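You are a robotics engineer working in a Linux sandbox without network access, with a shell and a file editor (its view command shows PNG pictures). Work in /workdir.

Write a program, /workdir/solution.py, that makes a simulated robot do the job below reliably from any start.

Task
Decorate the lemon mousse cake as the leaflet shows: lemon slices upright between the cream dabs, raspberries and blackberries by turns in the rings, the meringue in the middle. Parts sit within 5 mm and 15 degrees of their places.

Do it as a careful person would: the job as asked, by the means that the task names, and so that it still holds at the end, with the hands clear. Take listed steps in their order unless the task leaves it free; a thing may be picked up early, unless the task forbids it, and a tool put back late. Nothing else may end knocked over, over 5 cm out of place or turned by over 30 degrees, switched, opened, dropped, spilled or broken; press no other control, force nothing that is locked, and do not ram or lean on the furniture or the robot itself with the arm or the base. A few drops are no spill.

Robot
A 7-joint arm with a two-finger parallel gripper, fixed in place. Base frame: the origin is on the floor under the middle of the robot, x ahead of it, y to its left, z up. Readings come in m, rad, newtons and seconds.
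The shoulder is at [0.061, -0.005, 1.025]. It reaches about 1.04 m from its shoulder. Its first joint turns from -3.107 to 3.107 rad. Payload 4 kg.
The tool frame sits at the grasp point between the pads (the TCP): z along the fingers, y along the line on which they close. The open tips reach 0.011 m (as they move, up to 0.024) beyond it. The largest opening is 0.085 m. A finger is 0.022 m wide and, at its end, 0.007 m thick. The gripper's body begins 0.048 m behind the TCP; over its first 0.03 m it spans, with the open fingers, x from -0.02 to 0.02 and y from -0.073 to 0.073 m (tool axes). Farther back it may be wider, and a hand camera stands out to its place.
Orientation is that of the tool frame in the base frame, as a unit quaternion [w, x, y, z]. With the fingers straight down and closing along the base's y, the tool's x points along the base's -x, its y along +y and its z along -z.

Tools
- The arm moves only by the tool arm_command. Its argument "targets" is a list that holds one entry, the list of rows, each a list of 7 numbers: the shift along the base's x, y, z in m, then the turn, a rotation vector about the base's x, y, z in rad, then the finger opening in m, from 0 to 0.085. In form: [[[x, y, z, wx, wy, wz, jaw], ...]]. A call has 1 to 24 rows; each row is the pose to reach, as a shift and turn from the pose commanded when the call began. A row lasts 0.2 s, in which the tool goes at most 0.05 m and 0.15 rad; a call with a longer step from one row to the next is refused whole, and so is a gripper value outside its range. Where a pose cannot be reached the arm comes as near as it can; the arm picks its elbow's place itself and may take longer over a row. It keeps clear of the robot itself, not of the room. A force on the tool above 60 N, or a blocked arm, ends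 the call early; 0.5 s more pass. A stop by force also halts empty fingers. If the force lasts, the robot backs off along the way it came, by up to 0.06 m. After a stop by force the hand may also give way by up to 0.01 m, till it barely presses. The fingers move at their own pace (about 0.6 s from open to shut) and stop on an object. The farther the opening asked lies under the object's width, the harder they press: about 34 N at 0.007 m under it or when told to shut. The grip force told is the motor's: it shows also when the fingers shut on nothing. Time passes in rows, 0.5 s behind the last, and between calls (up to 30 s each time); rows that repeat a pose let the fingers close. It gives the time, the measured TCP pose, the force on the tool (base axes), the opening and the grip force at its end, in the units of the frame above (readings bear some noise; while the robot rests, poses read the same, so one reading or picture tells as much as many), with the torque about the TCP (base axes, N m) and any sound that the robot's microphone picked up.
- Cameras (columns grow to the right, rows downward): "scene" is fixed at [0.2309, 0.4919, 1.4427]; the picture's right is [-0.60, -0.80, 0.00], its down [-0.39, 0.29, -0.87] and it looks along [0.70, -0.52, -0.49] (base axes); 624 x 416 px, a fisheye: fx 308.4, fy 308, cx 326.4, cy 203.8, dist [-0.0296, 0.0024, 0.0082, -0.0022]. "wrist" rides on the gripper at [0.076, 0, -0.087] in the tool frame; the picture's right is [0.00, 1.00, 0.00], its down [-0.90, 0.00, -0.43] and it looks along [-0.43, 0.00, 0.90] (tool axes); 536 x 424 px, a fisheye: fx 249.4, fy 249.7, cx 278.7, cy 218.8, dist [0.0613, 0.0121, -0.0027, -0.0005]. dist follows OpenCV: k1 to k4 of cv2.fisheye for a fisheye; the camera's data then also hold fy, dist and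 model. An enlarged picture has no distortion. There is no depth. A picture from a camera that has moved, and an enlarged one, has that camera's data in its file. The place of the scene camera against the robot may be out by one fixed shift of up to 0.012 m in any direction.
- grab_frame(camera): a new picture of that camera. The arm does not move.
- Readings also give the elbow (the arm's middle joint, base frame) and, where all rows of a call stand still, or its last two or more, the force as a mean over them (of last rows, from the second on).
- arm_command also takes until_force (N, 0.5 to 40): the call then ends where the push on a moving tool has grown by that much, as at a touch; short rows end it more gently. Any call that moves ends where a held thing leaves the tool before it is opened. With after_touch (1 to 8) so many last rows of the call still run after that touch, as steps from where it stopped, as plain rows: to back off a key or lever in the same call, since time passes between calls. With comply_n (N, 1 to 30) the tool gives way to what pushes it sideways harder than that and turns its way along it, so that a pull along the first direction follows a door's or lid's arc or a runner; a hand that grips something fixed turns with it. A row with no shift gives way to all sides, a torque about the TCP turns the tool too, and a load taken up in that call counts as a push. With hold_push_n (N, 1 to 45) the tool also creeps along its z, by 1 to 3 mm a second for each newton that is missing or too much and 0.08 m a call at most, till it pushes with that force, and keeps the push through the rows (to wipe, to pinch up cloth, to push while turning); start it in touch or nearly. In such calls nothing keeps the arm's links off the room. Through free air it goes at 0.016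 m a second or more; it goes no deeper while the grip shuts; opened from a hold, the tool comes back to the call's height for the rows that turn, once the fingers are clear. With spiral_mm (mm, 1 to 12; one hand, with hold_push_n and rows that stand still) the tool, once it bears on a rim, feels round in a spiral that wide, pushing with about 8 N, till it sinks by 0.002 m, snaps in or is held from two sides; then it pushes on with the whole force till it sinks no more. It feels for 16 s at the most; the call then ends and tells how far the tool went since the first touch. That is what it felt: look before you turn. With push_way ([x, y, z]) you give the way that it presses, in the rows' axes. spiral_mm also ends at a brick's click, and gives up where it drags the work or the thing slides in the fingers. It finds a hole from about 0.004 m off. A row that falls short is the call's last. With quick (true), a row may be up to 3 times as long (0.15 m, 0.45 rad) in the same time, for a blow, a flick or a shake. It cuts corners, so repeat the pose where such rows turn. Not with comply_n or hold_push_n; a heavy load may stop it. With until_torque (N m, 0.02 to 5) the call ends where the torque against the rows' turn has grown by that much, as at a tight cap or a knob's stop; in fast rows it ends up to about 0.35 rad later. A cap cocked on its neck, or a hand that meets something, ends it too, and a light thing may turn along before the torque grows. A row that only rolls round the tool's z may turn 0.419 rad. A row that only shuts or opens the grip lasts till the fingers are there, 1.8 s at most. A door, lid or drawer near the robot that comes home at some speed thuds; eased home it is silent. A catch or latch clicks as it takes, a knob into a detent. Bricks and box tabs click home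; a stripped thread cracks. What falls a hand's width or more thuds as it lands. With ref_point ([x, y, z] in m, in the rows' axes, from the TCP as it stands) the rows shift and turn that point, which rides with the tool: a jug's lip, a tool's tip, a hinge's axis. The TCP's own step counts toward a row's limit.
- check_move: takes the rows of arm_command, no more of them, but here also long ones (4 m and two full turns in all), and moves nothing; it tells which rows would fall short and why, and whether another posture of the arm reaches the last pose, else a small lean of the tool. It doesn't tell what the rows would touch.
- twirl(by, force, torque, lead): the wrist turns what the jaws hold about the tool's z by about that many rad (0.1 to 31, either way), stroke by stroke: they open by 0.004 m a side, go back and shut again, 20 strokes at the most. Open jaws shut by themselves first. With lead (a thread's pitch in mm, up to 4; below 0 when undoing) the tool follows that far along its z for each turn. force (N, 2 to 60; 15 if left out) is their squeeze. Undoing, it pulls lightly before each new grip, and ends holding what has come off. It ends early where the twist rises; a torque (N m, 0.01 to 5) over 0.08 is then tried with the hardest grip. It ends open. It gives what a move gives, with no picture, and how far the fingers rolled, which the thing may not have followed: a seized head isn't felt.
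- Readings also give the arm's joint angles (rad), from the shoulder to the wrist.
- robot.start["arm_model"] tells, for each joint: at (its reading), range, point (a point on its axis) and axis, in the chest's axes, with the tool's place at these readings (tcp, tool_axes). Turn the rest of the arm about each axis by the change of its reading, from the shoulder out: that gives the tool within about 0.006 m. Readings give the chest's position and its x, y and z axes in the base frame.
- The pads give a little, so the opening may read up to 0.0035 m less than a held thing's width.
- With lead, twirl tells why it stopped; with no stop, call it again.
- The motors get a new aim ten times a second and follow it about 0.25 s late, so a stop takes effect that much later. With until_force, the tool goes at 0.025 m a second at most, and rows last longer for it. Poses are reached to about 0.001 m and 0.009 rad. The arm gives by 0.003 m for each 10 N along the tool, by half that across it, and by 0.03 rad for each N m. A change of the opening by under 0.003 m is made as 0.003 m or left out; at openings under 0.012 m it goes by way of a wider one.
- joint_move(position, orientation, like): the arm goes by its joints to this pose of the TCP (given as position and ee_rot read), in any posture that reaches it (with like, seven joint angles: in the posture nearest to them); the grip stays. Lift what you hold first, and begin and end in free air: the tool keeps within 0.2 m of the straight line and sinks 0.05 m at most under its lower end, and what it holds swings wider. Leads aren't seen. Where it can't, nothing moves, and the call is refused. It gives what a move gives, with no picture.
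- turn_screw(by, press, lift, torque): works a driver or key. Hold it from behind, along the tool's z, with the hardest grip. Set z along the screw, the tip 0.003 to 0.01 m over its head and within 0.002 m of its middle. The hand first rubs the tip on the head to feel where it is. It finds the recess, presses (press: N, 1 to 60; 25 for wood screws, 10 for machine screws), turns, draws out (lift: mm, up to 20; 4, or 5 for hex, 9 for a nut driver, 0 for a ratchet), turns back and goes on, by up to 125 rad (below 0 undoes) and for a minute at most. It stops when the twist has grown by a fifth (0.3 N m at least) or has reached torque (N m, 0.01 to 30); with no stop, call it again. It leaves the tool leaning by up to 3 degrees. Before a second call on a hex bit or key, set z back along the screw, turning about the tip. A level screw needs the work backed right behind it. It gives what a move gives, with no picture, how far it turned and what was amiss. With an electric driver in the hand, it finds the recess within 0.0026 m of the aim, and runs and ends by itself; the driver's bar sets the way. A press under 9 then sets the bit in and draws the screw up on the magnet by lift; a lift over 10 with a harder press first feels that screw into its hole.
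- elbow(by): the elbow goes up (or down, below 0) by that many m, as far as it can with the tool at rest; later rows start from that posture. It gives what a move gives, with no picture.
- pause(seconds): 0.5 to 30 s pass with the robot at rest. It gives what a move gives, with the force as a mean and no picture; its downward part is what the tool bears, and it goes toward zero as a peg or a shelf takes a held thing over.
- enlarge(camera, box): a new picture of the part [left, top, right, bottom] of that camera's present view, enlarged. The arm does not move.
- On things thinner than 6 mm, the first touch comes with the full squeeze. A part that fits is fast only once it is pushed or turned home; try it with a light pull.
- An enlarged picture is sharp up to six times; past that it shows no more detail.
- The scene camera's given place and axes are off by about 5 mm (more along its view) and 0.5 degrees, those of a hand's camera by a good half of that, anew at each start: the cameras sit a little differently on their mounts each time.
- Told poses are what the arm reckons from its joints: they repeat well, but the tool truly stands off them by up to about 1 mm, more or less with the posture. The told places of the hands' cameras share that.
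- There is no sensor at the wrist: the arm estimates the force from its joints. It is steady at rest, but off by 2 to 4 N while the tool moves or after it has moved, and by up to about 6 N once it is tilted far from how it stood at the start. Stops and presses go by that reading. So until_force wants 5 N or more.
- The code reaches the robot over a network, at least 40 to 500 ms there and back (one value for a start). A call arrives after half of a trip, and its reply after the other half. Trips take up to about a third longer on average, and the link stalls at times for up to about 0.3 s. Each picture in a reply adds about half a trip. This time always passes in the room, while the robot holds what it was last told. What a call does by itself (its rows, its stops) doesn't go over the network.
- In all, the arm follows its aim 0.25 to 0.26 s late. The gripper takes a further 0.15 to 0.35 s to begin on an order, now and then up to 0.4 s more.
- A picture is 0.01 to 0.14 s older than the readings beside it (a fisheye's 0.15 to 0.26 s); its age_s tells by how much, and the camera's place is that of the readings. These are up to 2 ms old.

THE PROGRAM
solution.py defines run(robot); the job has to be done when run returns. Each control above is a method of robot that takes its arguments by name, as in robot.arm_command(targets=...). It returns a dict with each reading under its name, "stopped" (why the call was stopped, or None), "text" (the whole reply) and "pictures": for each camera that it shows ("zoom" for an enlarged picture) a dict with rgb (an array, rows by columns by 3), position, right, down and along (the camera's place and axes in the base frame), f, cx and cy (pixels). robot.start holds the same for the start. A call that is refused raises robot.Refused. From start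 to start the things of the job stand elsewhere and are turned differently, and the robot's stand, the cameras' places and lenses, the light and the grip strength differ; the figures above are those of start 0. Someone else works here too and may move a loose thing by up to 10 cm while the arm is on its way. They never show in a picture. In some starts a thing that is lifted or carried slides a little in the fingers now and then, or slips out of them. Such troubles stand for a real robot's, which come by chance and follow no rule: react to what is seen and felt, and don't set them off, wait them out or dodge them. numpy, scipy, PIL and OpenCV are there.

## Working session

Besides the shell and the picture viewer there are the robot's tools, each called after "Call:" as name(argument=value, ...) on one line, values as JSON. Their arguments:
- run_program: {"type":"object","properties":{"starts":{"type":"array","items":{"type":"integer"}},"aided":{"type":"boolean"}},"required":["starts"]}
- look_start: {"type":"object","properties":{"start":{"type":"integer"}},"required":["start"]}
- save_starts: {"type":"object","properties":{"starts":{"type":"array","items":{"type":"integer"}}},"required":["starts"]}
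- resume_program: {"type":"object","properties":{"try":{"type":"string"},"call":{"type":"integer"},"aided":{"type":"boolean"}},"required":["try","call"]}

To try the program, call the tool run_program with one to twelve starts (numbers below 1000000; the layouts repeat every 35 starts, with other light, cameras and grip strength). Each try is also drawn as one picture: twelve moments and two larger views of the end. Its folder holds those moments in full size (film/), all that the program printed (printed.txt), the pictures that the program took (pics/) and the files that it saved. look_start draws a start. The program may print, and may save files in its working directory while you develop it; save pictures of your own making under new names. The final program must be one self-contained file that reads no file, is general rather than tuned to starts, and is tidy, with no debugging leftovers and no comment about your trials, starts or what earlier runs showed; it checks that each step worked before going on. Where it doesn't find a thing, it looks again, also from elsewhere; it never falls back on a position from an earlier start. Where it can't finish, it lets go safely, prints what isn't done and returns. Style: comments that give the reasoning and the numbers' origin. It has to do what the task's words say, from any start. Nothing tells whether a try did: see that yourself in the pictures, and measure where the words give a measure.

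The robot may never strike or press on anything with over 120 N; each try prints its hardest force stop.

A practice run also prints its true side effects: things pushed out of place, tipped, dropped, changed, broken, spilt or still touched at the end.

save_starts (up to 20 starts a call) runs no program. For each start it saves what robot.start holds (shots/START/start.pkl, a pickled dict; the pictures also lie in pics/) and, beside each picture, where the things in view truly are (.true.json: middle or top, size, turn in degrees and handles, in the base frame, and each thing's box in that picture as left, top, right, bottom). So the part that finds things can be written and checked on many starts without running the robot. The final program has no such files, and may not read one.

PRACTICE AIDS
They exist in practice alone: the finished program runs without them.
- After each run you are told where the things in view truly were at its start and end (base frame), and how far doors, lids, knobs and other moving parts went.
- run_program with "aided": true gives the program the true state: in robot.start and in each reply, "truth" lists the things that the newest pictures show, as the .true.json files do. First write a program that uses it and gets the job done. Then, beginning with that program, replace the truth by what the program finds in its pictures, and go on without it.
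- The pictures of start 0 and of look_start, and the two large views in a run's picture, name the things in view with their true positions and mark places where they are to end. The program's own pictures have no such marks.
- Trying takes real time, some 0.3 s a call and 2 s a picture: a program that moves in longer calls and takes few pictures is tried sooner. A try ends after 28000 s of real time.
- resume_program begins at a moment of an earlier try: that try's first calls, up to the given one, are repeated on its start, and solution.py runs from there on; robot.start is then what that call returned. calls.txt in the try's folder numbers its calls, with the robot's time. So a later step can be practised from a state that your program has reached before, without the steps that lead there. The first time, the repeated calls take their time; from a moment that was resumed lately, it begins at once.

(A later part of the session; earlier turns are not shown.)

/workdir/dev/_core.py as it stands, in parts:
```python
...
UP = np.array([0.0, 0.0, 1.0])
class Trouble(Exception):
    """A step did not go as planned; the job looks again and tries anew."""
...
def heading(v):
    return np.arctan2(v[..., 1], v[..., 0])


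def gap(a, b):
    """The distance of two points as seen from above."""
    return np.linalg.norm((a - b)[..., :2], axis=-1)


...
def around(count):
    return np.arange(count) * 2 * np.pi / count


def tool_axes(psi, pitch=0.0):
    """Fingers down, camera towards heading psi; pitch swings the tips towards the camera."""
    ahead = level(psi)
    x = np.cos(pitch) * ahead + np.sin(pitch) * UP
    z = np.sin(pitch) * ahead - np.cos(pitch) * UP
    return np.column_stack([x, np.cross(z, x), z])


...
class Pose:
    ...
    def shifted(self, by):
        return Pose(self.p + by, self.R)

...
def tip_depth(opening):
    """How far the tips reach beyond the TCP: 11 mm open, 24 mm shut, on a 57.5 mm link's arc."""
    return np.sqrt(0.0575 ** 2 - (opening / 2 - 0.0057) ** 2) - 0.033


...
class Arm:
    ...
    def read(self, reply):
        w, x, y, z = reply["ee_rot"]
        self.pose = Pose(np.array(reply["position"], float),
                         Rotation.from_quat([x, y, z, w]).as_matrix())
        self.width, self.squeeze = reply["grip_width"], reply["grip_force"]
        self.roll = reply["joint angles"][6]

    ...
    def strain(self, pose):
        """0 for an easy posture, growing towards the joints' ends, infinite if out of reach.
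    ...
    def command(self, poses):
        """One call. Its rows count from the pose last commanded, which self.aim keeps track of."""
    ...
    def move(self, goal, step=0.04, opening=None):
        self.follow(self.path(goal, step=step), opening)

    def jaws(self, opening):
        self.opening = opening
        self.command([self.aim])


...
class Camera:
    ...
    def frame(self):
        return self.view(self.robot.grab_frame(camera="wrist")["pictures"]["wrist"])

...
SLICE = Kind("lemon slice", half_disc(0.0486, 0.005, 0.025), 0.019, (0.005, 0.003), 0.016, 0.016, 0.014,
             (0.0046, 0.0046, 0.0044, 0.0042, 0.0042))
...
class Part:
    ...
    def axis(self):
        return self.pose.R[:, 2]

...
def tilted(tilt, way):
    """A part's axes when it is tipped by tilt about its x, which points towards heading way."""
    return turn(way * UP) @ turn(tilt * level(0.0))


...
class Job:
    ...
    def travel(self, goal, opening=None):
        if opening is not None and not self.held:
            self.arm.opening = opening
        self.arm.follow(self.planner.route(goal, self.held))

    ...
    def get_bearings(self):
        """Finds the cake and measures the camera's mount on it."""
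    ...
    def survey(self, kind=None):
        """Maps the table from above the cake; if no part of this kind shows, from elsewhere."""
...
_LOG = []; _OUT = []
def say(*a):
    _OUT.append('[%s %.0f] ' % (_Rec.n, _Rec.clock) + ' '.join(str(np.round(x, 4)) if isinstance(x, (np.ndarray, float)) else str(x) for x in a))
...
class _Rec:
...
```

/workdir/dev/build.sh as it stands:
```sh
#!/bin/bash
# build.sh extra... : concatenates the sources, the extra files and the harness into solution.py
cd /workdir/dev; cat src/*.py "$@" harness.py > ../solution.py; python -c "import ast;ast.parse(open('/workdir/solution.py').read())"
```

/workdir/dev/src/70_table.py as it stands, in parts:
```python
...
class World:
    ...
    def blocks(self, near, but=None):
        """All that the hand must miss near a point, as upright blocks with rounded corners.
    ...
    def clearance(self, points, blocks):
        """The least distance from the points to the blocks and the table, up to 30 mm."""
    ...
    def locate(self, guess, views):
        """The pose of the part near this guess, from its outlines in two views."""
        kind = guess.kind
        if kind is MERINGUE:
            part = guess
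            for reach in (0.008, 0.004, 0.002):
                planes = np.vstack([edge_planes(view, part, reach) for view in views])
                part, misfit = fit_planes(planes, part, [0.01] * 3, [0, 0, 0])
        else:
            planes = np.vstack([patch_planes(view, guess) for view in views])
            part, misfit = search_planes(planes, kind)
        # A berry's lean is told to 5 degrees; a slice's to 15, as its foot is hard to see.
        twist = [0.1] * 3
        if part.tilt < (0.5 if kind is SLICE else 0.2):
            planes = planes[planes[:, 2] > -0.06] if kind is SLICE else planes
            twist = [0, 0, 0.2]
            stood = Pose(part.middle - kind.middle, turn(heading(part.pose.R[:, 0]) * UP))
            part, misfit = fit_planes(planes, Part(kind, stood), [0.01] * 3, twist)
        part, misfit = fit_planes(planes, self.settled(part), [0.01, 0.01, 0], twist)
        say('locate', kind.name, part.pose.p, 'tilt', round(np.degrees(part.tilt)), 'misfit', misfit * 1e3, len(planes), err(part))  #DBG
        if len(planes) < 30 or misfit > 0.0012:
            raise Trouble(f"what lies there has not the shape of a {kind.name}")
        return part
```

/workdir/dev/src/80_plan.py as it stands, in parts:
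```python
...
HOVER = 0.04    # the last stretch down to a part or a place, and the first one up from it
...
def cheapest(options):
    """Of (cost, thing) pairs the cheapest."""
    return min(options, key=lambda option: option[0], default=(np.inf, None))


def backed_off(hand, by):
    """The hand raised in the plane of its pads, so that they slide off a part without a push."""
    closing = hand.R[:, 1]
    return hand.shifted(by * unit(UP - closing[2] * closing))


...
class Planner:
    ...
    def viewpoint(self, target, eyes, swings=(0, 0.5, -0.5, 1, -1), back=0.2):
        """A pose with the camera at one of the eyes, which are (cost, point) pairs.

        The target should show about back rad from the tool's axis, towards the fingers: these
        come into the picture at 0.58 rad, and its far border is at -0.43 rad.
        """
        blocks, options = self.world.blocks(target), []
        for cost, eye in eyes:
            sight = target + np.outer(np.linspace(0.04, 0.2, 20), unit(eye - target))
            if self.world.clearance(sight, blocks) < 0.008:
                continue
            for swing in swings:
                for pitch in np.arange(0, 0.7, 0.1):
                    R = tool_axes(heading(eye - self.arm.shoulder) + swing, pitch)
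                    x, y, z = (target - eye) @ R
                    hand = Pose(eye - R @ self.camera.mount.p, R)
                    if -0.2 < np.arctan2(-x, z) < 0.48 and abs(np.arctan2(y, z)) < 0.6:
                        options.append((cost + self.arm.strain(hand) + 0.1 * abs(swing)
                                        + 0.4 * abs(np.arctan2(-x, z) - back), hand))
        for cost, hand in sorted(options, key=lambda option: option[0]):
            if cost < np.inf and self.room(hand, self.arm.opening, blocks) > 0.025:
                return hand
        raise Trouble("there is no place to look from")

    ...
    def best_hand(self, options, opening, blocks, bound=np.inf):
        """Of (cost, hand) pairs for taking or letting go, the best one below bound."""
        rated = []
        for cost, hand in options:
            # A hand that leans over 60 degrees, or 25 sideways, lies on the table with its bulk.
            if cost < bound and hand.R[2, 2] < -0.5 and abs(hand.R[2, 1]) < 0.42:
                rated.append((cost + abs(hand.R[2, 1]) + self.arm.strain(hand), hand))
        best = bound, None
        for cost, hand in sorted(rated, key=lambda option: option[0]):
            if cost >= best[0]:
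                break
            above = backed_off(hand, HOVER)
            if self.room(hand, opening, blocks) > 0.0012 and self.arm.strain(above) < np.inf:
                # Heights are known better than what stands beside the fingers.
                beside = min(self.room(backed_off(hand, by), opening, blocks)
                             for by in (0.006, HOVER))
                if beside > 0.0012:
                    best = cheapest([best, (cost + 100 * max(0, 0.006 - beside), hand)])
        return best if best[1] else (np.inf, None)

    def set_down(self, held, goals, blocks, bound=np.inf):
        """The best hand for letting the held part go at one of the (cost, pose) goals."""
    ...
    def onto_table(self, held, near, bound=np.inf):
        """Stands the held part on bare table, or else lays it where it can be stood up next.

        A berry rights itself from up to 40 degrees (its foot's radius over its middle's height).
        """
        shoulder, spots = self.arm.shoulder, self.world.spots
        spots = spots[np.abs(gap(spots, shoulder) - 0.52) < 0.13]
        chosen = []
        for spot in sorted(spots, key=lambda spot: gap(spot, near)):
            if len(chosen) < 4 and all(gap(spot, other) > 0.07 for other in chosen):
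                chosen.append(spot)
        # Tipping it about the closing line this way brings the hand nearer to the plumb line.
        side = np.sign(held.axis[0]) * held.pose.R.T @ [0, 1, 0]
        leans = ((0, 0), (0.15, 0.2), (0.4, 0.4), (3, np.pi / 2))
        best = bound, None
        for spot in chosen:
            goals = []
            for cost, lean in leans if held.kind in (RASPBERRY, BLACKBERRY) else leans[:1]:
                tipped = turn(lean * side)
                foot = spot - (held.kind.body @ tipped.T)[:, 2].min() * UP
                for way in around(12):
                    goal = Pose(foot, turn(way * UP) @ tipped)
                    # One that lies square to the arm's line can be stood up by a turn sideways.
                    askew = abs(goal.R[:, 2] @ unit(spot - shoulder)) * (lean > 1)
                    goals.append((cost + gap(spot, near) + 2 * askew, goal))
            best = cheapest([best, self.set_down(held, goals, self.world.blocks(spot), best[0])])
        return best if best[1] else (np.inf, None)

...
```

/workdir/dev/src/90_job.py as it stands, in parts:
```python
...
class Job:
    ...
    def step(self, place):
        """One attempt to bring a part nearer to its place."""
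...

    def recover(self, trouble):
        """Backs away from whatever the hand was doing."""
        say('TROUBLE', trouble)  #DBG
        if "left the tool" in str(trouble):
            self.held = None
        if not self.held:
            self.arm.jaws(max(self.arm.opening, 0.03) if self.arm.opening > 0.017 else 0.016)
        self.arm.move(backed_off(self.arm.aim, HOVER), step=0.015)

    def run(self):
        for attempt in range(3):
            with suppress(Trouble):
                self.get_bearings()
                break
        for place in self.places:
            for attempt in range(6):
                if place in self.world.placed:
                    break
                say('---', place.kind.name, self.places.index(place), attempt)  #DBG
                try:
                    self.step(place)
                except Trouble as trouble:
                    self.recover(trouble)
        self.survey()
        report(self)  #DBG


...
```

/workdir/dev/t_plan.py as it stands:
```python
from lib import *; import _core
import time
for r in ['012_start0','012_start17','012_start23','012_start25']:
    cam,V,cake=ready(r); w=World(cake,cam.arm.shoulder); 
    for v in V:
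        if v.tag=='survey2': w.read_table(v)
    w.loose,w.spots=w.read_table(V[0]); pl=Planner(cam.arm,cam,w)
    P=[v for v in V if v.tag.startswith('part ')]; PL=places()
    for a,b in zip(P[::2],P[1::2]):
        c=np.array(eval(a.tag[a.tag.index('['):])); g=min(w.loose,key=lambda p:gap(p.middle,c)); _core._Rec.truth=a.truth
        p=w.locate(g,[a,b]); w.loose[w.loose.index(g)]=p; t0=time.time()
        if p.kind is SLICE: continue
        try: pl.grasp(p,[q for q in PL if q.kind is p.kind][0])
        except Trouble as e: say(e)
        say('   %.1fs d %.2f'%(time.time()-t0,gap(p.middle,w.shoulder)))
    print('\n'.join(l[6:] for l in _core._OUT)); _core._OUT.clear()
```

```bash
cd /workdir/dev && python - <<'E'
p='src/80_plan.py'; s=open(p).read()
s=s.replace("side = np.sign(held.axis[0]) * held.pose.R.T @ [0, 1, 0]","side = -np.sign(held.axis[0]) * held.pose.R[1]")
open(p,'w').write(s)
p='src/70_table.py'; s=open(p).read()
s=s.replace('''            raise Trouble(f"what lies there has not the shape of a {kind.name}")
''','''            raise Trouble(f"what lies there has not the shape of a {kind.name}")
        if kind is not SLICE and not part.upright:  # of its like turns, the one with a level x
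            part.pose.R = tilted(part.tilt, heading(part.axis) + np.pi / 2)
''')
open(p,'w').write(s)
E
cat > x_touch.py <<'E'
def run(robot):
    job=Job(robot); job.get_bearings(); job.survey(); w=job.world; arm=job.arm
    sp=w.spots[np.abs(gap(w.spots,arm.shoulder)-0.55)<0.05]
    def room(s): return w.clearance(s[None]+0.03*UP,w.blocks(s)),min(gap(b[:2],s[:2])-np.hypot(b[3],b[4])-b[5] for b in w.blocks(s))
    spot=max(sp,key=lambda s:room(s)[1]); say('spot',spot,room(spot))
    for pitch in (0,0.4,0.785):
        best=None
        for psi in around(12):
            R=tool_axes(psi,pitch); tip=tip_depth(0.02)
            h=Pose(spot-R@[-0.011,0,tip]+0.003*UP,R); c=arm.strain(h)+10*(job.planner.room(backed_off(h,.02),0.02,w.blocks(spot))<0.015)
            if best is None or c<best[0]: best=c,h
        h=best[1]; job.travel(backed_off(h,0.04),0.02); arm.move(h,step=0.01)
        for k in range(16):
            arm.command([h.shifted(-0.0005*k*UP)]*3); r=_LOG[-1]['reply']
            low=arm.pose(np.array([-0.011,0,tip_depth(arm.width)]))[2]-w.table
            say(pitch,'corner over table %.1f'%(low*1e3),'cmd %.1f'%(3-0.5*k),np.array(r['contact_force']))
            if k==0: f0=r['contact_force'][2]
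            if abs(r['contact_force'][2]-f0)>7: break
        arm.move(backed_off(h,0.06))
E
./build.sh x_touch.py; python t_plan.py | grep -A2 -E 'tilt [1-9]'
```

```text
locate raspberry [0.5967 0.2665 0.755 ] tilt 120 misfit 0.203 64 err [ 0.9 -0.5  0.7] t122
grasp False cost 4.283 held [ 7.6085  0.     18.8851] lean 12.2602
   2.2s d 0.60
locate blackberry [0.7545 0.1027 0.7503] tilt 85 misfit 0.216 64 err [ 0.2 -1.3  1.4] t90
grasp False cost 1.7427 held [-8.5595 -0.     25.1383] lean 19.559
   2.9s d 0.71
--
locate raspberry [0.6896 0.3452 0.7494] tilt 83 misfit 0.2274 64 err [ 0.3 -0.9  0.7] t90
grasp False cost 4.1126 held [-8.      0.     21.3572] lean 6.9023
   1.6s d 0.72
locate blackberry [0.5853 0.3034 0.7495] tilt 87 misfit 0.2266 64 err [ 0.5 -0.8  0.1] t90
grasp False cost 1.3836 held [11.5595  0.     24.1383] lean 15.3036
   3.7s d 0.60
locate raspberry [0.786  0.2069 0.7506] tilt 91 misfit 0.2469 64 err [0.2 0.3 0.4] t90
grasp False cost 2.2763 held [-7.8252 -0.     25.0205] lean 19.7641
   2.7s d 0.75
--
locate blackberry [0.5429 0.2415 0.7419] tilt 17 misfit 0.1736 64 err [ 0.2 -0.1 -0.1] t17
grasp False cost 0.2425 held [ 2.7812 -0.     29.9167] lean 0.52
   0.3s d 0.53
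--
locate raspberry [ 0.8173 -0.0517  0.7561] tilt 122 misfit 0.1895 64 err [-0.8  0.7  1.5] t122
grasp False cost 4.9452 held [-6.4721  0.     16.6549] lean 12.9761
   0.8s d 0.76
```

Call:
run_program(starts=[0], aided=true)

```text
start 0: the program ran to its end; ended at 106 s after 66 calls; force stops 0; side effects: none; picture: runs/013_start0/film.png
truly, at the start (base frame, m): lemon mousse cake middle [0.505, 0.387, 0.784], turned -46.0 degrees; lemon slice middle [0.375, 0.536, 0.76], turned -154.0 degrees; lemon slice middle [0.361, 0.564, 0.76], turned -154.0 degrees; lemon slice middle [0.347, 0.592, 0.76], turned -154.0 degrees; lemon slice middle [0.333, 0.62, 0.76], turned -154.0 degrees; lemon slice middle [0.32, 0.648, 0.76], turned -154.0 degrees; lemon slice middle [0.306, 0.675, 0.76], turned -154.0 degrees; raspberry middle [0.59, 0.274, 0.749], turned -100.0 degrees; blackberry middle [0.763, 0.095, 0.75], turned -134.0 degrees; raspberry middle [0.684, 0.079, 0.751], turned -63.0 degrees; blackberry middle [0.521, 0.175, 0.753], turned -17.0 degrees; blackberry middle [0.661, 0.223, 0.761], turned 16.0 degrees; toasted meringue middle [0.733, 0.175, 0.764], turned 135.0 degrees
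truly, at the end (base frame, m): lemon mousse cake middle [0.505, 0.387, 0.784], turned -46.0 degrees; lemon slice middle [0.375, 0.536, 0.76], turned -154.0 degrees; lemon slice middle [0.361, 0.564, 0.76], turned -154.0 degrees; lemon slice middle [0.347, 0.592, 0.76], turned -154.0 degrees; lemon slice middle [0.333, 0.62, 0.76], turned -154.0 degrees; lemon slice middle [0.32, 0.648, 0.76], turned -154.0 degrees; lemon slice middle [0.306, 0.675, 0.76], turned -154.0 degrees; raspberry middle [0.59, 0.274, 0.749], turned -100.0 degrees; blackberry middle [0.763, 0.095, 0.75], turned -134.0 degrees; raspberry middle [0.684, 0.079, 0.751], turned -63.0 degrees; blackberry middle [0.521, 0.175, 0.753], turned -17.0 degrees; blackberry middle [0.661, 0.223, 0.761], turned 16.0 degrees; toasted meringue middle [0.733, 0.175, 0.764], turned 135.0 degrees; fruit slice rack middle [0.34, 0.606, 0.748], turned -64.0 degrees
```

```bash
cd /workdir && cat runs/013_start0/out.txt; cat runs/013_start0/printed.txt | tail -20
```

```text
[9 20] cake [0.5056 0.3867 0.8182] mount [ 0.6547 -2.9317 -0.2677] white [1.0361 1.0246 0.9394]
[13 26] survey [0.5062 0.3867 0.8182] [1, 6, 3, 3] board True rack True leaflet True
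[13 26] spot [0.0772 0.5877 0.7402] (0.03, np.float64(0.16207463476453254))
[16 34] 0 corner over table 2.7 cmd 3.0 [ 1.2 -0.7  0.3]
[17 36] 0 corner over table 2.6 cmd 2.5 [ 1.3 -0.6  0.3]
[18 37] 0 corner over table 2.4 cmd 2.0 [ 1.1 -0.2  0.2]
[19 38] 0 corner over table 1.5 cmd 1.5 [ 0.9 -0.6 -0.1]
[20 39] 0 corner over table 1.6 cmd 1.0 [ 0.9 -0.7 -0.1]
[21 40] 0 corner over table 0.3 cmd 0.5 [ 1.   0.  -0.4]
[22 42] 0 corner over table -0.7 cmd 0.0 [ 0.8  0.3 -0.7]
[23 43] 0 corner over table -0.6 cmd -0.5 [ 1.2  0.3 -0.1]
[24 44] 0 corner over table -1.0 cmd -1.0 [1.2 0.5 1.5]
[25 45] 0 corner over table -1.0 cmd -1.5 [0.8 0.1 2.5]
[26 46] 0 corner over table -1.0 cmd -2.0 [0.8 0.1 2.6]
[27 48] 0 corner over table -0.9 cmd -2.5 [0.5 1.6 3.4]
[28 49] 0 corner over table -1.0 cmd -3.0 [0.6 1.  4.8]
[29 50] 0 corner over table -1.0 cmd -3.5 [0.6 0.4 6.4]
[30 52] 0 corner over table -1.0 cmd -4.0 [ 0.6 -0.2  8. ]
[34 59] 0.4 corner over table 2.3 cmd 3.0 [-0.3  0.1 -0.2]
[35 60] 0.4 corner over table 2.2 cmd 2.5 [-0.6  0.  -0.2]
[36 62] 0.4 corner over table 1.2 cmd 2.0 [-0.4  0.3  0.7]
[37 63] 0.4 corner over table 1.2 cmd 1.5 [ 0.6  0.3 -0.1]
[38 64] 0.4 corner over table 0.1 cmd 1.0 [ 0.9  0.7 -0.3]
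[39 65] 0.4 corner over table 0.3 cmd 0.5 [-0.4 -0.2 -1.2]
[40 66] 0.4 corner over table 0.2 cmd 0.0 [-0.5 -0.2 -1.5]
[41 68] 0.4 corner over table -0.8 cmd -0.5 [ 0.7  0.  -1.1]
[42 69] 0.4 corner over table -0.7 cmd -1.0 [ 0.6 -0.2 -1.2]
[43 70] 0.4 corner over table -1.0 cmd -1.5 [ 0.3 -0.4  0.7]
[44 71] 0.4 corner over table -1.0 cmd -2.0 [0.1 0.2 1.1]
[45 73] 0.4 corner over table -1.0 cmd -2.5 [0.9 0.1 3.6]
[46 74] 0.4 corner over table -1.0 cmd -3.0 [ 0.4 -1.4  5.2]
[47 75] 0.4 corner over table -1.0 cmd -3.5 [ 0.5 -2.1  6.9]
[52 88] 0.785 corner over table 2.6 cmd 3.0 [ 3.2 -1.1 -0.3]
[53 89] 0.785 corner over table 1.5 cmd 2.5 [ 3.3 -1.3  0. ]
[54 90] 0.785 corner over table 1.6 cmd 2.0 [ 3.8 -0.6  0.2]
[55 92] 0.785 corner over table 1.5 cmd 1.5 [ 3.8 -0.5  0.2]
[56 93] 0.785 corner over table 0.6 cmd 1.0 [ 4.3 -0.9 -0.5]
[57 94] 0.785 corner over table 0.7 cmd 0.5 [ 4.3 -0.9 -0.5]
[58 96] 0.785 corner over table 0.7 cmd 0.0 [ 4.2 -0.9 -0.7]
[59 97] 0.785 corner over table -0.8 cmd -0.5 [ 3.6 -0.3 -0.3]
[60 98] 0.785 corner over table -0.8 cmd -1.0 [ 3.6 -0.1 -0.2]
[61 99] 0.785 corner over table -0.8 cmd -1.5 [ 3.8 -0.8  1.7]
[62 100] 0.785 corner over table -0.8 cmd -2.0 [ 3.1 -1.   3.9]
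[63 102] 0.785 corner over table -0.8 cmd -2.5 [ 3.  -1.1  4.1]
[64 103] 0.785 corner over table -0.8 cmd -3.0 [ 2.5 -1.1  5.2]
[65 104] 0.785 corner over table -0.8 cmd -3.5 [ 2.5 -1.9  6.8]
```

```bash
cd /workdir/dev && python - <<'E'
p='src/80_plan.py'; s=open(p).read()
old=s[s.index("            above = backed_off(hand, HOVER)"):s.index("        return best if best[1] else (np.inf, None)\n\n    def set_down")]
s=s.replace(old,'''            # The tips touch a table 0.9 mm later than the model has it, so this leaves 1.4 mm.
            below = self.room(hand, opening, blocks)
            if below > 0.0005 and self.arm.strain(backed_off(hand, HOVER)) < np.inf:
                beside = min(self.room(backed_off(hand, by), opening, blocks)
                             for by in (0.006, HOVER))
                if beside > 0.0015:
                    cost += 50 * max(0, 0.003 - below) + 100 * max(0, 0.006 - beside)
                    best = cheapest([best, (cost, hand)])
''')
open(p,'w').write(s)
E
./build.sh; python t_plan.py | grep -A2 -E 'tilt [1-9]' | grep -v '^--' | cut -c1-90
```

```text
locate raspberry [0.5967 0.2665 0.755 ] tilt 120 misfit 0.203 64 err [ 0.9 -0.5  0.7] t122
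grasp False cost 4.283 held [ 7.6085  0.     18.8851] lean 12.2602
   2.3s d 0.60
locate blackberry [0.7545 0.1027 0.7503] tilt 85 misfit 0.216 64 err [ 0.2 -1.3  1.4] t90
grasp False cost 1.8293 held [-8.5595 -0.     25.1383] lean 19.559
   3.1s d 0.71
locate raspberry [0.6896 0.3452 0.7494] tilt 83 misfit 0.2274 64 err [ 0.3 -0.9  0.7] t90
grasp False cost 4.1126 held [-8.      0.     21.3572] lean 6.9023
   1.8s d 0.72
locate blackberry [0.5853 0.3034 0.7495] tilt 87 misfit 0.2266 64 err [ 0.5 -0.8  0.1] t90
grasp False cost 1.4468 held [11.5595  0.     24.1383] lean 15.3036
   4.3s d 0.60
locate raspberry [0.786  0.2069 0.7506] tilt 91 misfit 0.2469 64 err [0.2 0.3 0.4] t90
grasp False cost 2.3842 held [-7.8252 -0.     24.0205] lean 19.7641
   2.9s d 0.75
locate blackberry [0.5429 0.2415 0.7419] tilt 17 misfit 0.1736 64 err [ 0.2 -0.1 -0.1] t17
grasp False cost 0.3139 held [ 2.7812  0.     29.9167] lean 4.5877
   0.4s d 0.53
locate raspberry [ 0.8173 -0.0517  0.7561] tilt 122 misfit 0.1895 64 err [-0.8  0.7  1.5] 
grasp False cost 4.9618 held [-6.4721  0.     16.6549] lean 12.9761
   0.9s d 0.76
```

Call:
run_program(starts=[0,1,4,17], aided=true)

```text
start 0: the program ran to its end; ended at 69 s after 50 calls; force stops 0; side effects: none; picture: runs/014_start0/film.png
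truly, at the start (base frame, m): lemon mousse cake middle [0.505, 0.387, 0.784], turned -46.0 degrees; lemon slice middle [0.375, 0.536, 0.76], turned -154.0 degrees; lemon slice middle [0.361, 0.564, 0.76], turned -154.0 degrees; lemon slice middle [0.347, 0.592, 0.76], turned -154.0 degrees; lemon slice middle [0.333, 0.62, 0.76], turned -154.0 degrees; lemon slice middle [0.32, 0.648, 0.76], turned -154.0 degrees; lemon slice middle [0.306, 0.675, 0.76], turned -154.0 degrees; raspberry middle [0.59, 0.274, 0.749], turned -100.0 degrees; blackberry middle [0.763, 0.095, 0.75], turned -134.0 degrees; raspberry middle [0.684, 0.079, 0.751], turned -63.0 degrees; blackberry middle [0.521, 0.175, 0.753], turned -17.0 degrees; blackberry middle [0.661, 0.223, 0.761], turned 16.0 degrees; toasted meringue middle [0.733, 0.175, 0.764], turned 135.0 degrees
truly, at the end (base frame, m): lemon mousse cake middle [0.505, 0.387, 0.784], turned -46.0 degrees; lemon slice middle [0.375, 0.536, 0.76], turned -154.0 degrees; lemon slice middle [0.361, 0.564, 0.76], turned -154.0 degrees; lemon slice middle [0.347, 0.592, 0.76], turned -154.0 degrees; lemon slice middle [0.333, 0.62, 0.76], turned -154.0 degrees; lemon slice middle [0.32, 0.648, 0.76], turned -154.0 degrees; lemon slice middle [0.306, 0.675, 0.76], turned -154.0 degrees; raspberry middle [0.59, 0.274, 0.749], turned -100.0 degrees; blackberry middle [0.763, 0.095, 0.75], turned -134.0 degrees; raspberry middle [0.684, 0.079, 0.751], turned -63.0 degrees; blackberry middle [0.521, 0.175, 0.753], turned -17.0 degrees; raspberry middle [0.816, 0.168, 0.751], turned 141.0 degrees; blackberry middle [0.661, 0.223, 0.761], turned 16.0 degrees; toasted meringue middle [0.505, 0.387, 0.834], turned 162.0 degrees
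n.py", line 1397, in recover
    self.arm.move(backed_off(self.arm.aim, HOVER), step=0.015)
    ~~~~~~~~~~~~~^^^^^^^^^^^^^^^^^^^^^^^^^^^^^^^^^^^^^^^^^^^^^
  File "solution.py", line 234, in move
    self.follow(self.path(goal, step=step), opening)
    ~~~~~~~~~~~^^^^^^^^^^^^^^^^^^^^^^^^^^^^^^^^^^^^^
  File "solution.py", line 231, in follow
    self.command(batch + batch[-1:] * 2)
    ~~~~~~~~~~~~^^^^^^^^^^^^^^^^^^^^^^^^
  File "solution.py", line 221, in command
    raise Trouble(f"a move ended early: {reply['stopped'] or 'out of reach'}")
<run_path>.Trouble: a move ended early: out of reach

start 1: the program ran to its end; ended at 77 s after 52 calls; force stops 0; side effects: none; picture: runs/014_start1/film.png
truly, at the start (base frame, m): lemon mousse cake middle [0.585, 0.345, 0.784], turned -34.0 degrees; lemon slice middle [0.428, 0.446, 0.76], turned -135.0 degrees; lemon slice middle [0.406, 0.468, 0.76], turned -135.0 degrees; lemon slice middle [0.384, 0.49, 0.76], turned -135.0 degrees; lemon slice middle [0.362, 0.512, 0.76], turned -135.0 degrees; lemon slice middle [0.34, 0.534, 0.76], turned -135.0 degrees; lemon slice middle [0.319, 0.555, 0.76], turned -135.0 degrees; raspberry middle [0.733, 0.139, 0.758], turned 171.0 degrees; blackberry middle [0.663, 0.104, 0.753], turned 140.0 degrees; raspberry middle [0.844, 0.053, 0.751], turned 134.0 degrees; blackberry middle [0.635, 0.139, 0.753], turned -128.0 degrees; raspberry middle [0.881, 0.096, 0.751], turned -156.0 degrees; blackberry middle [0.73, 0.213, 0.76], turned -160.0 degrees; toasted meringue middle [0.811, 0.093, 0.764], turned -116.0 degrees; fruit slice rack middle [0.373, 0.501, 0.748], turned -45.0 degrees
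truly, at the end (base frame, m): lemon mousse cake middle [0.585, 0.345, 0.784], turned -34.0 degrees; lemon slice middle [0.428, 0.446, 0.76], turned -135.0 degrees; lemon slice middle [0.406, 0.468, 0.76], turned -135.0 degrees; lemon slice middle [0.384, 0.49, 0.76], turned -135.0 degrees; lemon slice middle [0.362, 0.512, 0.76], turned -135.0 degrees; lemon slice middle [0.34, 0.534, 0.76], turned -135.0 degrees; lemon slice middle [0.319, 0.555, 0.76], turned -135.0 degrees; raspberry middle [0.733, 0.139, 0.759], turned 171.0 degrees; blackberry middle [0.663, 0.104, 0.753], turned 140.0 degrees; raspberry middle [0.844, 0.053, 0.751], turned 134.0 degrees; blackberry middle [0.635, 0.139, 0.753], turned -128.0 degrees; raspberry middle [0.881, 0.096, 0.751], turned -156.0 degrees; blackberry middle [0.73, 0.213, 0.761], turned -160.0 degrees; toasted meringue middle [0.585, 0.345, 0.834], turned -83.0 degrees
n.py", line 1397, in recover
    self.arm.move(backed_off(self.arm.aim, HOVER), step=0.015)
    ~~~~~~~~~~~~~^^^^^^^^^^^^^^^^^^^^^^^^^^^^^^^^^^^^^^^^^^^^^
  File "solution.py", line 234, in move
    self.follow(self.path(goal, step=step), opening)
    ~~~~~~~~~~~^^^^^^^^^^^^^^^^^^^^^^^^^^^^^^^^^^^^^
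  File "solution.py", line 231, in follow
    self.command(batch + batch[-1:] * 2)
    ~~~~~~~~~~~~^^^^^^^^^^^^^^^^^^^^^^^^
  File "solution.py", line 221, in command
    raise Trouble(f"a move ended early: {reply['stopped'] or 'out of reach'}")
<run_path>.Trouble: a move ended early: out of reach

start 4: the program ran to its end; ended at 64 s after 50 calls; force stops 0; side effects: none; picture: runs/014_start4/film.png
truly, at the start (base frame, m): lemon mousse cake middle [0.496, 0.388, 0.784], turned -51.0 degrees; lemon slice middle [0.345, 0.502, 0.76], turned -122.0 degrees; lemon slice middle [0.318, 0.519, 0.76], turned -122.0 degrees; lemon slice middle [0.292, 0.535, 0.76], turned -122.0 degrees; lemon slice middle [0.266, 0.552, 0.76], turned -122.0 degrees; lemon slice middle [0.24, 0.569, 0.76], turned -122.0 degrees; lemon slice middle [0.214, 0.585, 0.76], turned -122.0 degrees; raspberry middle [0.699, 0.066, 0.751], turned 9.0 degrees; blackberry middle [0.591, 0.247, 0.753], turned -160.0 degrees; raspberry middle [0.622, 0.195, 0.758], turned 140.0 degrees; blackberry middle [0.825, 0.154, 0.75], turned -107.0 degrees; raspberry middle [0.681, 0.127, 0.758], turned 10.0 degrees; blackberry middle [0.77, 0.137, 0.76], turned 127.0 degrees; toasted meringue middle [0.739, 0.187, 0.764], turned -62.0 degrees; fruit slice rack middle [0.279, 0.544, 0.748], turned -32.0 degrees
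truly, at the end (base frame, m): lemon mousse cake middle [0.496, 0.388, 0.784], turned -51.0 degrees; lemon slice middle [0.345, 0.502, 0.76], turned -122.0 degrees; lemon slice middle [0.318, 0.519, 0.76], turned -122.0 degrees; lemon slice middle [0.292, 0.535, 0.76], turned -122.0 degrees; lemon slice middle [0.266, 0.552, 0.76], turned -122.0 degrees; lemon slice middle [0.24, 0.569, 0.76], turned -122.0 degrees; lemon slice middle [0.214, 0.585, 0.76], turned -122.0 degrees; raspberry middle [0.699, 0.066, 0.751], turned 9.0 degrees; blackberry middle [0.591, 0.247, 0.753], turned -160.0 degrees; raspberry middle [0.622, 0.195, 0.759], turned 140.0 degrees; blackberry middle [0.825, 0.154, 0.75], turned -107.0 degrees; raspberry middle [0.681, 0.127, 0.759], turned 10.0 degrees; blackberry middle [0.77, 0.137, 0.76], turned 127.0 degrees; toasted meringue middle [0.496, 0.389, 0.834], turned -40.0 degrees; cake leaflet middle [0.698, 0.591, 0.873], turned -52.0 degrees
n.py", line 1397, in recover
    self.arm.move(backed_off(self.arm.aim, HOVER), step=0.015)
    ~~~~~~~~~~~~~^^^^^^^^^^^^^^^^^^^^^^^^^^^^^^^^^^^^^^^^^^^^^
  File "solution.py", line 234, in move
    self.follow(self.path(goal, step=step), opening)
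    ~~~~~~~~~~~^^^^^^^^^^^^^^^^^^^^^^^^^^^^^^^^^^^^^
  File "solution.py", line 231, in follow
    self.command(batch + batch[-1:] * 2)
    ~~~~~~~~~~~~^^^^^^^^^^^^^^^^^^^^^^^^
  File "solution.py", line 221, in command
    raise Trouble(f"a move ended early: {reply['stopped'] or 'out of reach'}")
<run_path>.Trouble: a move ended early: out of reach

start 17: the program ran to its end; ended at 67 s after 52 calls; force stops 0; side effects: none; picture: runs/014_start17/film.png
truly, at the start (base frame, m): lemon mousse cake middle [0.476, 0.443, 0.784], turned 148.0 degrees; lemon slice middle [0.334, 0.558, 0.76], turned -142.0 degrees; lemon slice middle [0.315, 0.582, 0.76], turned -142.0 degrees; lemon slice middle [0.296, 0.607, 0.76], turned -142.0 degrees; lemon slice middle [0.277, 0.631, 0.76], turned -142.0 degrees; lemon slice middle [0.258, 0.655, 0.76], turned -142.0 degrees; lemon slice middle [0.239, 0.68, 0.76], turned -142.0 degrees; raspberry middle [0.697, 0.353, 0.75], turned 134.0 degrees; blackberry middle [0.576, 0.313, 0.75], turned -135.0 degrees; raspberry middle [0.793, 0.199, 0.75], turned 44.0 degrees; blackberry middle [0.677, 0.154, 0.753], turned 126.0 degrees; raspberry middle [0.799, 0.258, 0.751], turned -49.0 degrees; blackberry middle [0.663, 0.246, 0.761], turned 124.0 degrees; toasted meringue middle [0.733, 0.245, 0.764], turned 135.0 degrees; fruit slice rack middle [0.286, 0.619, 0.748], turned -52.0 degrees
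truly, at the end (base frame, m): lemon mousse cake middle [0.476, 0.443, 0.784], turned 148.0 degrees; lemon slice middle [0.334, 0.558, 0.76], turned -142.0 degrees; lemon slice middle [0.315, 0.582, 0.76], turned -142.0 degrees; lemon slice middle [0.296, 0.607, 0.76], turned -142.0 degrees; lemon slice middle [0.277, 0.631, 0.76], turned -142.0 degrees; lemon slice middle [0.258, 0.655, 0.76], turned -142.0 degrees; lemon slice middle [0.239, 0.68, 0.76], turned -142.0 degrees; raspberry middle [0.697, 0.353, 0.75], turned 134.0 degrees; blackberry middle [0.576, 0.313, 0.75], turned -135.0 degrees; raspberry middle [0.793, 0.199, 0.75], turned 44.0 degrees; blackberry middle [0.677, 0.154, 0.753], turned 126.0 degrees; raspberry middle [0.799, 0.258, 0.751], turned -49.0 degrees; blackberry middle [0.663, 0.246, 0.761], turned 124.0 degrees; toasted meringue middle [0.477, 0.443, 0.834], turned 151.0 degrees
n.py", line 1397, in recover
    self.arm.move(backed_off(self.arm.aim, HOVER), step=0.015)
    ~~~~~~~~~~~~~^^^^^^^^^^^^^^^^^^^^^^^^^^^^^^^^^^^^^^^^^^^^^
  File "solution.py", line 234, in move
    self.follow(self.path(goal, step=step), opening)
    ~~~~~~~~~~~^^^^^^^^^^^^^^^^^^^^^^^^^^^^^^^^^^^^^
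  File "solution.py", line 231, in follow
    self.command(batch + batch[-1:] * 2)
    ~~~~~~~~~~~~^^^^^^^^^^^^^^^^^^^^^^^^
  File "solution.py", line 221, in command
    raise Trouble(f"a move ended early: {reply['stopped'] or 'out of reach'}")
<run_path>.Trouble: a move ended early: out of reach
```

```bash
cd /workdir && head -40 runs/014_start0/out.txt | cut -c1-200; wc -l solution.py dev/src/*
```

```text
[9 20] cake [0.5056 0.3867 0.8182] mount [ 0.6572 -3.0043 -0.3583] white [1.035 1.023 0.942]
[11 24] --- meringue 0 0
[13 27] survey [0.5064 0.3868 0.8182] [1, 6, 3, 3] board True rack True leaflet True
[17 32] locate meringue [0.734  0.174  0.7482] tilt 0 misfit 0.6582 97 err [ 1.  -1.   0.2] t0
[17 32] grasp True cost 0.0198 held [ 0.      0.     30.2592] lean 0.0
[19 35] hover 46 0.7551 err [ 1.  -1.   0.2] t0
[24 40] close 0.0298 0.0304 [2.4, 2.1, 2.0]
[25 40] closed err [ 1.1 -0.2  0.2] t0
[27 42] lifted err [ 0.9 -0.4 -0.1] t0
[27 42] put [-0.   0.   1.5] heading 6.6482
[30 46] over [-0.5435 -0.266   0.    ] 0.8602 err [0.5 0.2 0.2] t0
[33 47] over [-0.2628 -0.0117  0.    ] 0.8386 err [ 0.9 -0.6 -0.3] t0
[36 52] TROUBLE there is no place to look from
[38 55] --- lemon slice 1 0
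[38 55] TROUBLE there is no place to look from
[40 57] --- lemon slice 1 1
[40 57] TROUBLE there is no place to look from
[42 60] --- lemon slice 1 2
[42 60] TROUBLE there is no place to look from
[44 62] --- lemon slice 1 3
[44 62] TROUBLE there is no place to look from
[46 64] --- lemon slice 1 4
[46 64] TROUBLE there is no place to look from
[48 67] --- lemon slice 1 5
[48 67] TROUBLE there is no place to look from
[50 69] Traceback (most recent call last):
  File "solution.py", line 1410, in run
    self.step(place)
    ~~~~~~~~~^^^^^^^
  File "solution.py", line 1376, in step
    self.survey(place.kind)
    ~~~~~~~~~~~^^^^^^^^^^^^
  File "solution.py", line 1243, in survey
    self.look_from(over, [(10 * by, over + by * inward + height * UP)
    ~~~~~~~~~~~~~~^^^^^^^^^^^^^^^^^^^^^^^^^^^^^^^^^^^^^^^^^^^^^^^^^^^
                          for by in (0.06, 0.12, 0.18)], back=0.08)
                          ^^^^^^^^^^^^^^^^^^^^^^^^^^^^^^^^^^^^^^^^^
  File "solution.py", line 1193, in look_from
    self.travel(self.planner.viewpoint(target, eyes, **options))
                ~~~~~~~~~~~~~~~~~~~~~~^^^^^^^^^^^^^^^^^^^^^^^^^
  1455 solution.py
    84 dev/src/10_base.py
   156 dev/src/20_arm.py
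   126 dev/src/30_view.py
    64 dev/src/40_edges.py
   137 dev/src/50_cake.py
   180 dev/src/60_parts.py
   257 dev/src/70_table.py
   162 dev/src/80_plan.py
   252 dev/src/90_job.py
  2873 total
```

```bash
cd /workdir/dev && python - <<'E'
p='src/80_plan.py'; s=open(p).read()
s=s.replace("np.linspace(0.04, 0.2, 20)","np.linspace(0.055, 0.2, 20)").replace("if self.world.clearance(sight, blocks) < 0.008:","if self.world.clearance(sight, blocks) < 0.005:")
open(p,'w').write(s)
p='src/90_job.py'; s=open(p).read()
old=s[s.index("    def recover(self"):s.index("    def run(self)")]
s=s.replace(old,'''    def back_away(self, kind):
        """Frees the fingers from whatever they were at, unless they hold a part."""
        arm, world = self.arm, self.world
        if not self.held and arm.opening < kind.free:
            arm.jaws(kind.free)
        if self.planner.room(arm.pose, arm.opening, world.blocks(arm.pose.p)) < 0.02:
            arm.move(backed_off(arm.aim, HOVER), step=0.015)

''')
s=s.replace('''                try:
                    self.step(place)
                except Trouble as trouble:
                    self.recover(trouble)
''','''                try:
                    self.back_away(place.kind)
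                    self.step(place)
                except Trouble as trouble:
                    say('TROUBLE', trouble)  #DBG
                    if "left the tool" in str(trouble):
                        self.held = None
                        self.camera.frame(); say([t for t in _Rec.truth if place.kind.name in t['name']], self.arm.pose.p)  #DBG
''')
open(p,'w').write(s)
E
./build.sh
```

```text
(no output)
```

Call:
run_program(starts=[0,1], aided=true)

```text
start 0: the program ran to its end; ended at 649 s after 484 calls; force stops 0; side effects: none; picture: runs/015_start0/film.png
truly, at the start (base frame, m): lemon mousse cake middle [0.505, 0.387, 0.784], turned -46.0 degrees; lemon slice middle [0.375, 0.536, 0.76], turned -154.0 degrees; lemon slice middle [0.361, 0.564, 0.76], turned -154.0 degrees; lemon slice middle [0.347, 0.592, 0.76], turned -154.0 degrees; lemon slice middle [0.333, 0.62, 0.76], turned -154.0 degrees; lemon slice middle [0.32, 0.648, 0.76], turned -154.0 degrees; lemon slice middle [0.306, 0.675, 0.76], turned -154.0 degrees; raspberry middle [0.59, 0.274, 0.749], turned -100.0 degrees; blackberry middle [0.763, 0.095, 0.75], turned -134.0 degrees; raspberry middle [0.684, 0.079, 0.751], turned -63.0 degrees; blackberry middle [0.521, 0.175, 0.753], turned -17.0 degrees; blackberry middle [0.661, 0.223, 0.761], turned 16.0 degrees; toasted meringue middle [0.733, 0.175, 0.764], turned 135.0 degrees
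truly, at the end (base frame, m): lemon mousse cake middle [0.505, 0.387, 0.784], turned -46.0 degrees; lemon slice middle [0.439, 0.371, 0.83], turned -166.0 degrees; lemon slice middle [0.486, 0.321, 0.83], turned -106.0 degrees; lemon slice middle [0.55, 0.341, 0.83], turned 134.0 degrees; lemon slice middle [0.568, 0.403, 0.83], turned -166.0 degrees; lemon slice middle [0.523, 0.451, 0.83], turned -106.0 degrees; lemon slice middle [0.458, 0.434, 0.83], turned -45.0 degrees; raspberry middle [0.45, 0.334, 0.829], turned -43.0 degrees; blackberry middle [0.432, 0.407, 0.831], turned -79.0 degrees; raspberry middle [0.579, 0.366, 0.829], turned -4.0 degrees; blackberry middle [0.523, 0.313, 0.831], turned -19.0 degrees; raspberry middle [0.486, 0.46, 0.829], turned 173.0 degrees; blackberry middle [0.559, 0.44, 0.831], turned 63.0 degrees; toasted meringue middle [0.505, 0.386, 0.834], turned 157.0 degrees

start 1: the program ran to its end; ended at 629 s after 441 calls; force stops 0; side effects: none; picture: runs/015_start1/film.png
truly, at the start (base frame, m): lemon mousse cake middle [0.585, 0.345, 0.784], turned -34.0 degrees; lemon slice middle [0.428, 0.446, 0.76], turned -135.0 degrees; lemon slice middle [0.406, 0.468, 0.76], turned -135.0 degrees; lemon slice middle [0.384, 0.49, 0.76], turned -135.0 degrees; lemon slice middle [0.362, 0.512, 0.76], turned -135.0 degrees; lemon slice middle [0.34, 0.534, 0.76], turned -135.0 degrees; lemon slice middle [0.319, 0.555, 0.76], turned -135.0 degrees; raspberry middle [0.733, 0.139, 0.758], turned 171.0 degrees; blackberry middle [0.663, 0.104, 0.753], turned 140.0 degrees; raspberry middle [0.844, 0.053, 0.751], turned 134.0 degrees; blackberry middle [0.635, 0.139, 0.753], turned -128.0 degrees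; raspberry middle [0.881, 0.096, 0.751], turned -156.0 degrees; blackberry middle [0.73, 0.213, 0.76], turned -160.0 degrees; toasted meringue middle [0.811, 0.093, 0.764], turned -116.0 degrees; fruit slice rack middle [0.373, 0.501, 0.748], turned -45.0 degrees
truly, at the end (base frame, m): lemon mousse cake middle [0.585, 0.345, 0.784], turned -34.0 degrees; lemon slice middle [0.525, 0.316, 0.83], turned -154.0 degrees; lemon slice middle [0.581, 0.279, 0.83], turned -93.0 degrees; lemon slice middle [0.64, 0.308, 0.83], turned 147.0 degrees; lemon slice middle [0.529, 0.383, 0.83], turned 146.0 degrees; lemon slice middle [0.645, 0.375, 0.83], turned -154.0 degrees; lemon slice middle [0.59, 0.413, 0.83], turned -94.0 degrees; raspberry middle [0.543, 0.282, 0.829], turned 136.0 degrees; blackberry middle [0.627, 0.409, 0.831], turned 122.0 degrees; raspberry middle [0.661, 0.34, 0.829], turned -15.0 degrees; blackberry middle [0.619, 0.277, 0.831], turned -96.0 degrees; raspberry middle [0.552, 0.414, 0.829], turned -86.0 degrees; blackberry middle [0.509, 0.351, 0.831], turned -94.0 degrees; toasted meringue middle [0.585, 0.346, 0.834], turned -83.0 degrees; fruit slice rack middle [0.373, 0.501, 0.748], turned -45.0 degrees
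```

```bash
cd /workdir; grep -E 'TROUBLE|aside|final|grasp False' runs/015_start0/out.txt | cut -c1-170; echo; grep -E -A1 'TROUBLE|aside' runs/015_start1/out.txt | cut -c1-900; grep final runs/015_start1/out.txt;  grep -h close\  runs/015_start*/out.txt | cut -d' ' -f4- | tr '\n' ';'; du -sh runs/015_start0; df -h . | tail -1
```

```text
[215 280] grasp False cost 4.3205 held [ 7.3084 -0.     18.1033] lean 6.486
[229 300] aside [0.4758 0.2097 0.7515] tilt 89.9994
[239 318] grasp False cost 2.0658 held [-7.8252 -0.     23.0205] lean 5.7512
[249 335] aside [0.6018 0.0836 0.7443] tilt 22.9183
[333 448] aside [0.6858 0.0418 0.741 ] tilt 0.0
[438 582] grasp False cost 1.9845 held [-8.8033  0.     24.2284] lean 19.2689
[448 596] aside [0.7068 0.0204 0.7442] tilt 22.9183
[484 649] final meringue True err [1.1 0.5 0.2] t0
[484 649] final lemon slice True err [ 2.2 -1.   0.7] t0
[484 649] final lemon slice True err [1.9 1.  0.7] t0
[484 649] final lemon slice True err [ 2.9 -2.4  0.7] t0
[484 649] final lemon slice True err [3.  0.1 0.7] t0
[484 649] final lemon slice True err [1.2 0.  0.7] t0
[484 649] final lemon slice True err [1.3 0.5 0.7] t0
[484 649] final raspberry True err [ 1.7 -0.5 -0.3] t0
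[484 649] final raspberry True err [ 0.3 -0.1 -0.3] t0
[484 649] final raspberry True err [ 1.3  0.2 -0.3] t0
[484 649] final blackberry True err [ 1.8 -0.1 -0.3] t0
[484 649] final blackberry True err [ 1.5 -0.4 -0.3] t0
[484 649] final blackberry True err [ 0.9  0.1 -0.3] t0

[138 204] TROUBLE a move ended early: stopped in row 4: the held thing left the tool; the commanded pose is now the measured one
[139 204] [{'name': 'lemon slice', 'centre': [0.525, 0.316, 0.83], 'size': [0.05, 0.005, 0.025], 'yaw': -154.0, 'tilt': 0, 'foot_top_z': [0.818, 0.843]}, {'name': 'lemon slice', 'centre': [0.581, 0.279, 0.83], 'size': [0.05, 0.005, 0.025], 'yaw': -93.0, 'tilt': 0, 'foot_top_z': [0.818, 0.843]}, {'name': 'lemon slice', 'centre': [0.64, 0.308, 0.83], 'size': [0.05, 0.005, 0.025], 'yaw': 147.0, 'tilt': 0, 'foot_top_z': [0.818, 0.843]}, {'name': 'lemon slice', 'centre': [0.363, 0.512, 0.76], 'size': [0.05, 0.005, 0.025], 'yaw': -134.0, 'tilt': 0, 'foot_top_z': [0.748, 0.773]}, {'name': 'lemon slice', 'centre': [0.34, 0.534, 0.76], 'size': [0.05, 0.005, 0.025], 'yaw': -135.0, 'tilt': 0, 'foot_top_z': [0.748, 0.773]}, {'name': 'lemon slice', 'centre': [0.319, 0.555, 0.76], 'size': [0.05, 0.005, 0.025], 'yaw': -135.0, 'tilt': 0, 'foot_top_z': [0.748, 0.773]}] [0.3628 0.5117 0.8271]
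--
[233 333] TROUBLE the raspberry is not where it was
[233 333] --- raspberry 7 1
--
[282 401] aside [0.7016 0.0203 0.7415] tilt 0.0
[290 419] inspect ['err [-0.3 -0.8  0.1] t0']
[441 629] final meringue True err [-0.4 -1.5  0.6] t0
[441 629] final lemon slice True err [-0.5 -1.2  1.1] t0
[441 629] final lemon slice True err [-0.7 -1.3  1.1] t0
[441 629] final lemon slice True err [ 0.4 -0.6  1.1] t0
[441 629] final lemon slice True err [-0.3 -0.8  1.1] t0
[441 629] final lemon slice True err [-1.1 -1.6  1.1] t0
[441 629] final lemon slice True err [-0.1 -1.3  1.1] t0
[441 629] final raspberry True err [-0.6 -0.7  0.1] t0
[441 629] final raspberry True err [-0.6 -0.4  0.1] t0
[441 629] final raspberry True err [-1.1 -1.3  0.1] t0
[441 629] final blackberry True err [-0.7 -0.6  0.1] t0
[441 629] final blackberry True err [-0.2 -1.2  0.1] t0
[441 629] final blackberry True err [-0.2 -1.6  0.1] t0
0.0298 0.0307 [2.6, 2.3, 2.2];0.0046 0.0048 [2.5, 2.4, 2.6];0.0046 0.0048 [4.5, 4.8, 4.3];0.0046 0.0048 [5.3, 5.5, 5.1];0.0046 0.0048 [4.6, 5.0, 4.9];0.0046 0.0048 [5.1, 5.1, 5.2];0.0046 0.0048 [5.6, 4.5, 4.1];0.0195 0.0199 [0.4, 0.3, 0.2];0.0194 0.0192 [1.7, 1.4, 1.1];0.0195 0.0196 [0.8, 0.8, 0.5];0.0195 0.0199 [0.8, 0.4, 1.1];0.0195 0.0199 [0.0, 0.8, 0.3];0.0194 0.0196 [0.7, 1.5, 0.8];0.0195 0.0196 [0.7, 0.8, 1.2];0.0195 0.0199 [0.9, 1.2, 0.5];0.0195 0.0199 [0.8, 0.3, 0.7];0.0195 0.0199 [0.0, 0.0, 0.1];0.0194 0.0192 [0.7, 0.4, 1.7];0.0195 0.0196 [1.2, 1.6, 0.9];0.0195 0.0199 [0.8, 0.8, 0.9];0.0298 0.0304 [1.6, 1.7, 1.3];0.0046 0.0048 [2.2, 1.8, 2.3];0.0046 0.0048 [3.0, 3.6, 3.2];0.0046 0.0048 [3.4, 3.5, 2.9];0.0046 0.0048 [3.1, 3.5, 3.3];0.0046 0.0048 [3.6, 3.5, 3.5];0.0046 0.0048 [3.6, 3.3, 3.0];0.0046 0.0048 [3.2, 3.3, 3.4];0.0195 0.02 [0.2, 0.1, 0.5];0.0194 0.0196 [0.9, 0.6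, 0.6];0.0195 0.02 [0.7, 0.8, 0.6];0.0195 0.02 [0.4, 0.9, 0.4];0.0195 0.0204 [0.4, 0.2, 0.6];0.0194 0.0196 [0.9, 0.6, 0.5];0.0195 0.02 [1.2, 1.1, 1.0];0.0195 0.02 [0.8, 0.7, 0.4];0.0195 0.0196 [1.3, 1.2, 1.1];66M	runs/015_start0
/dev/vda        252G  2.3G   79G   3% /
```

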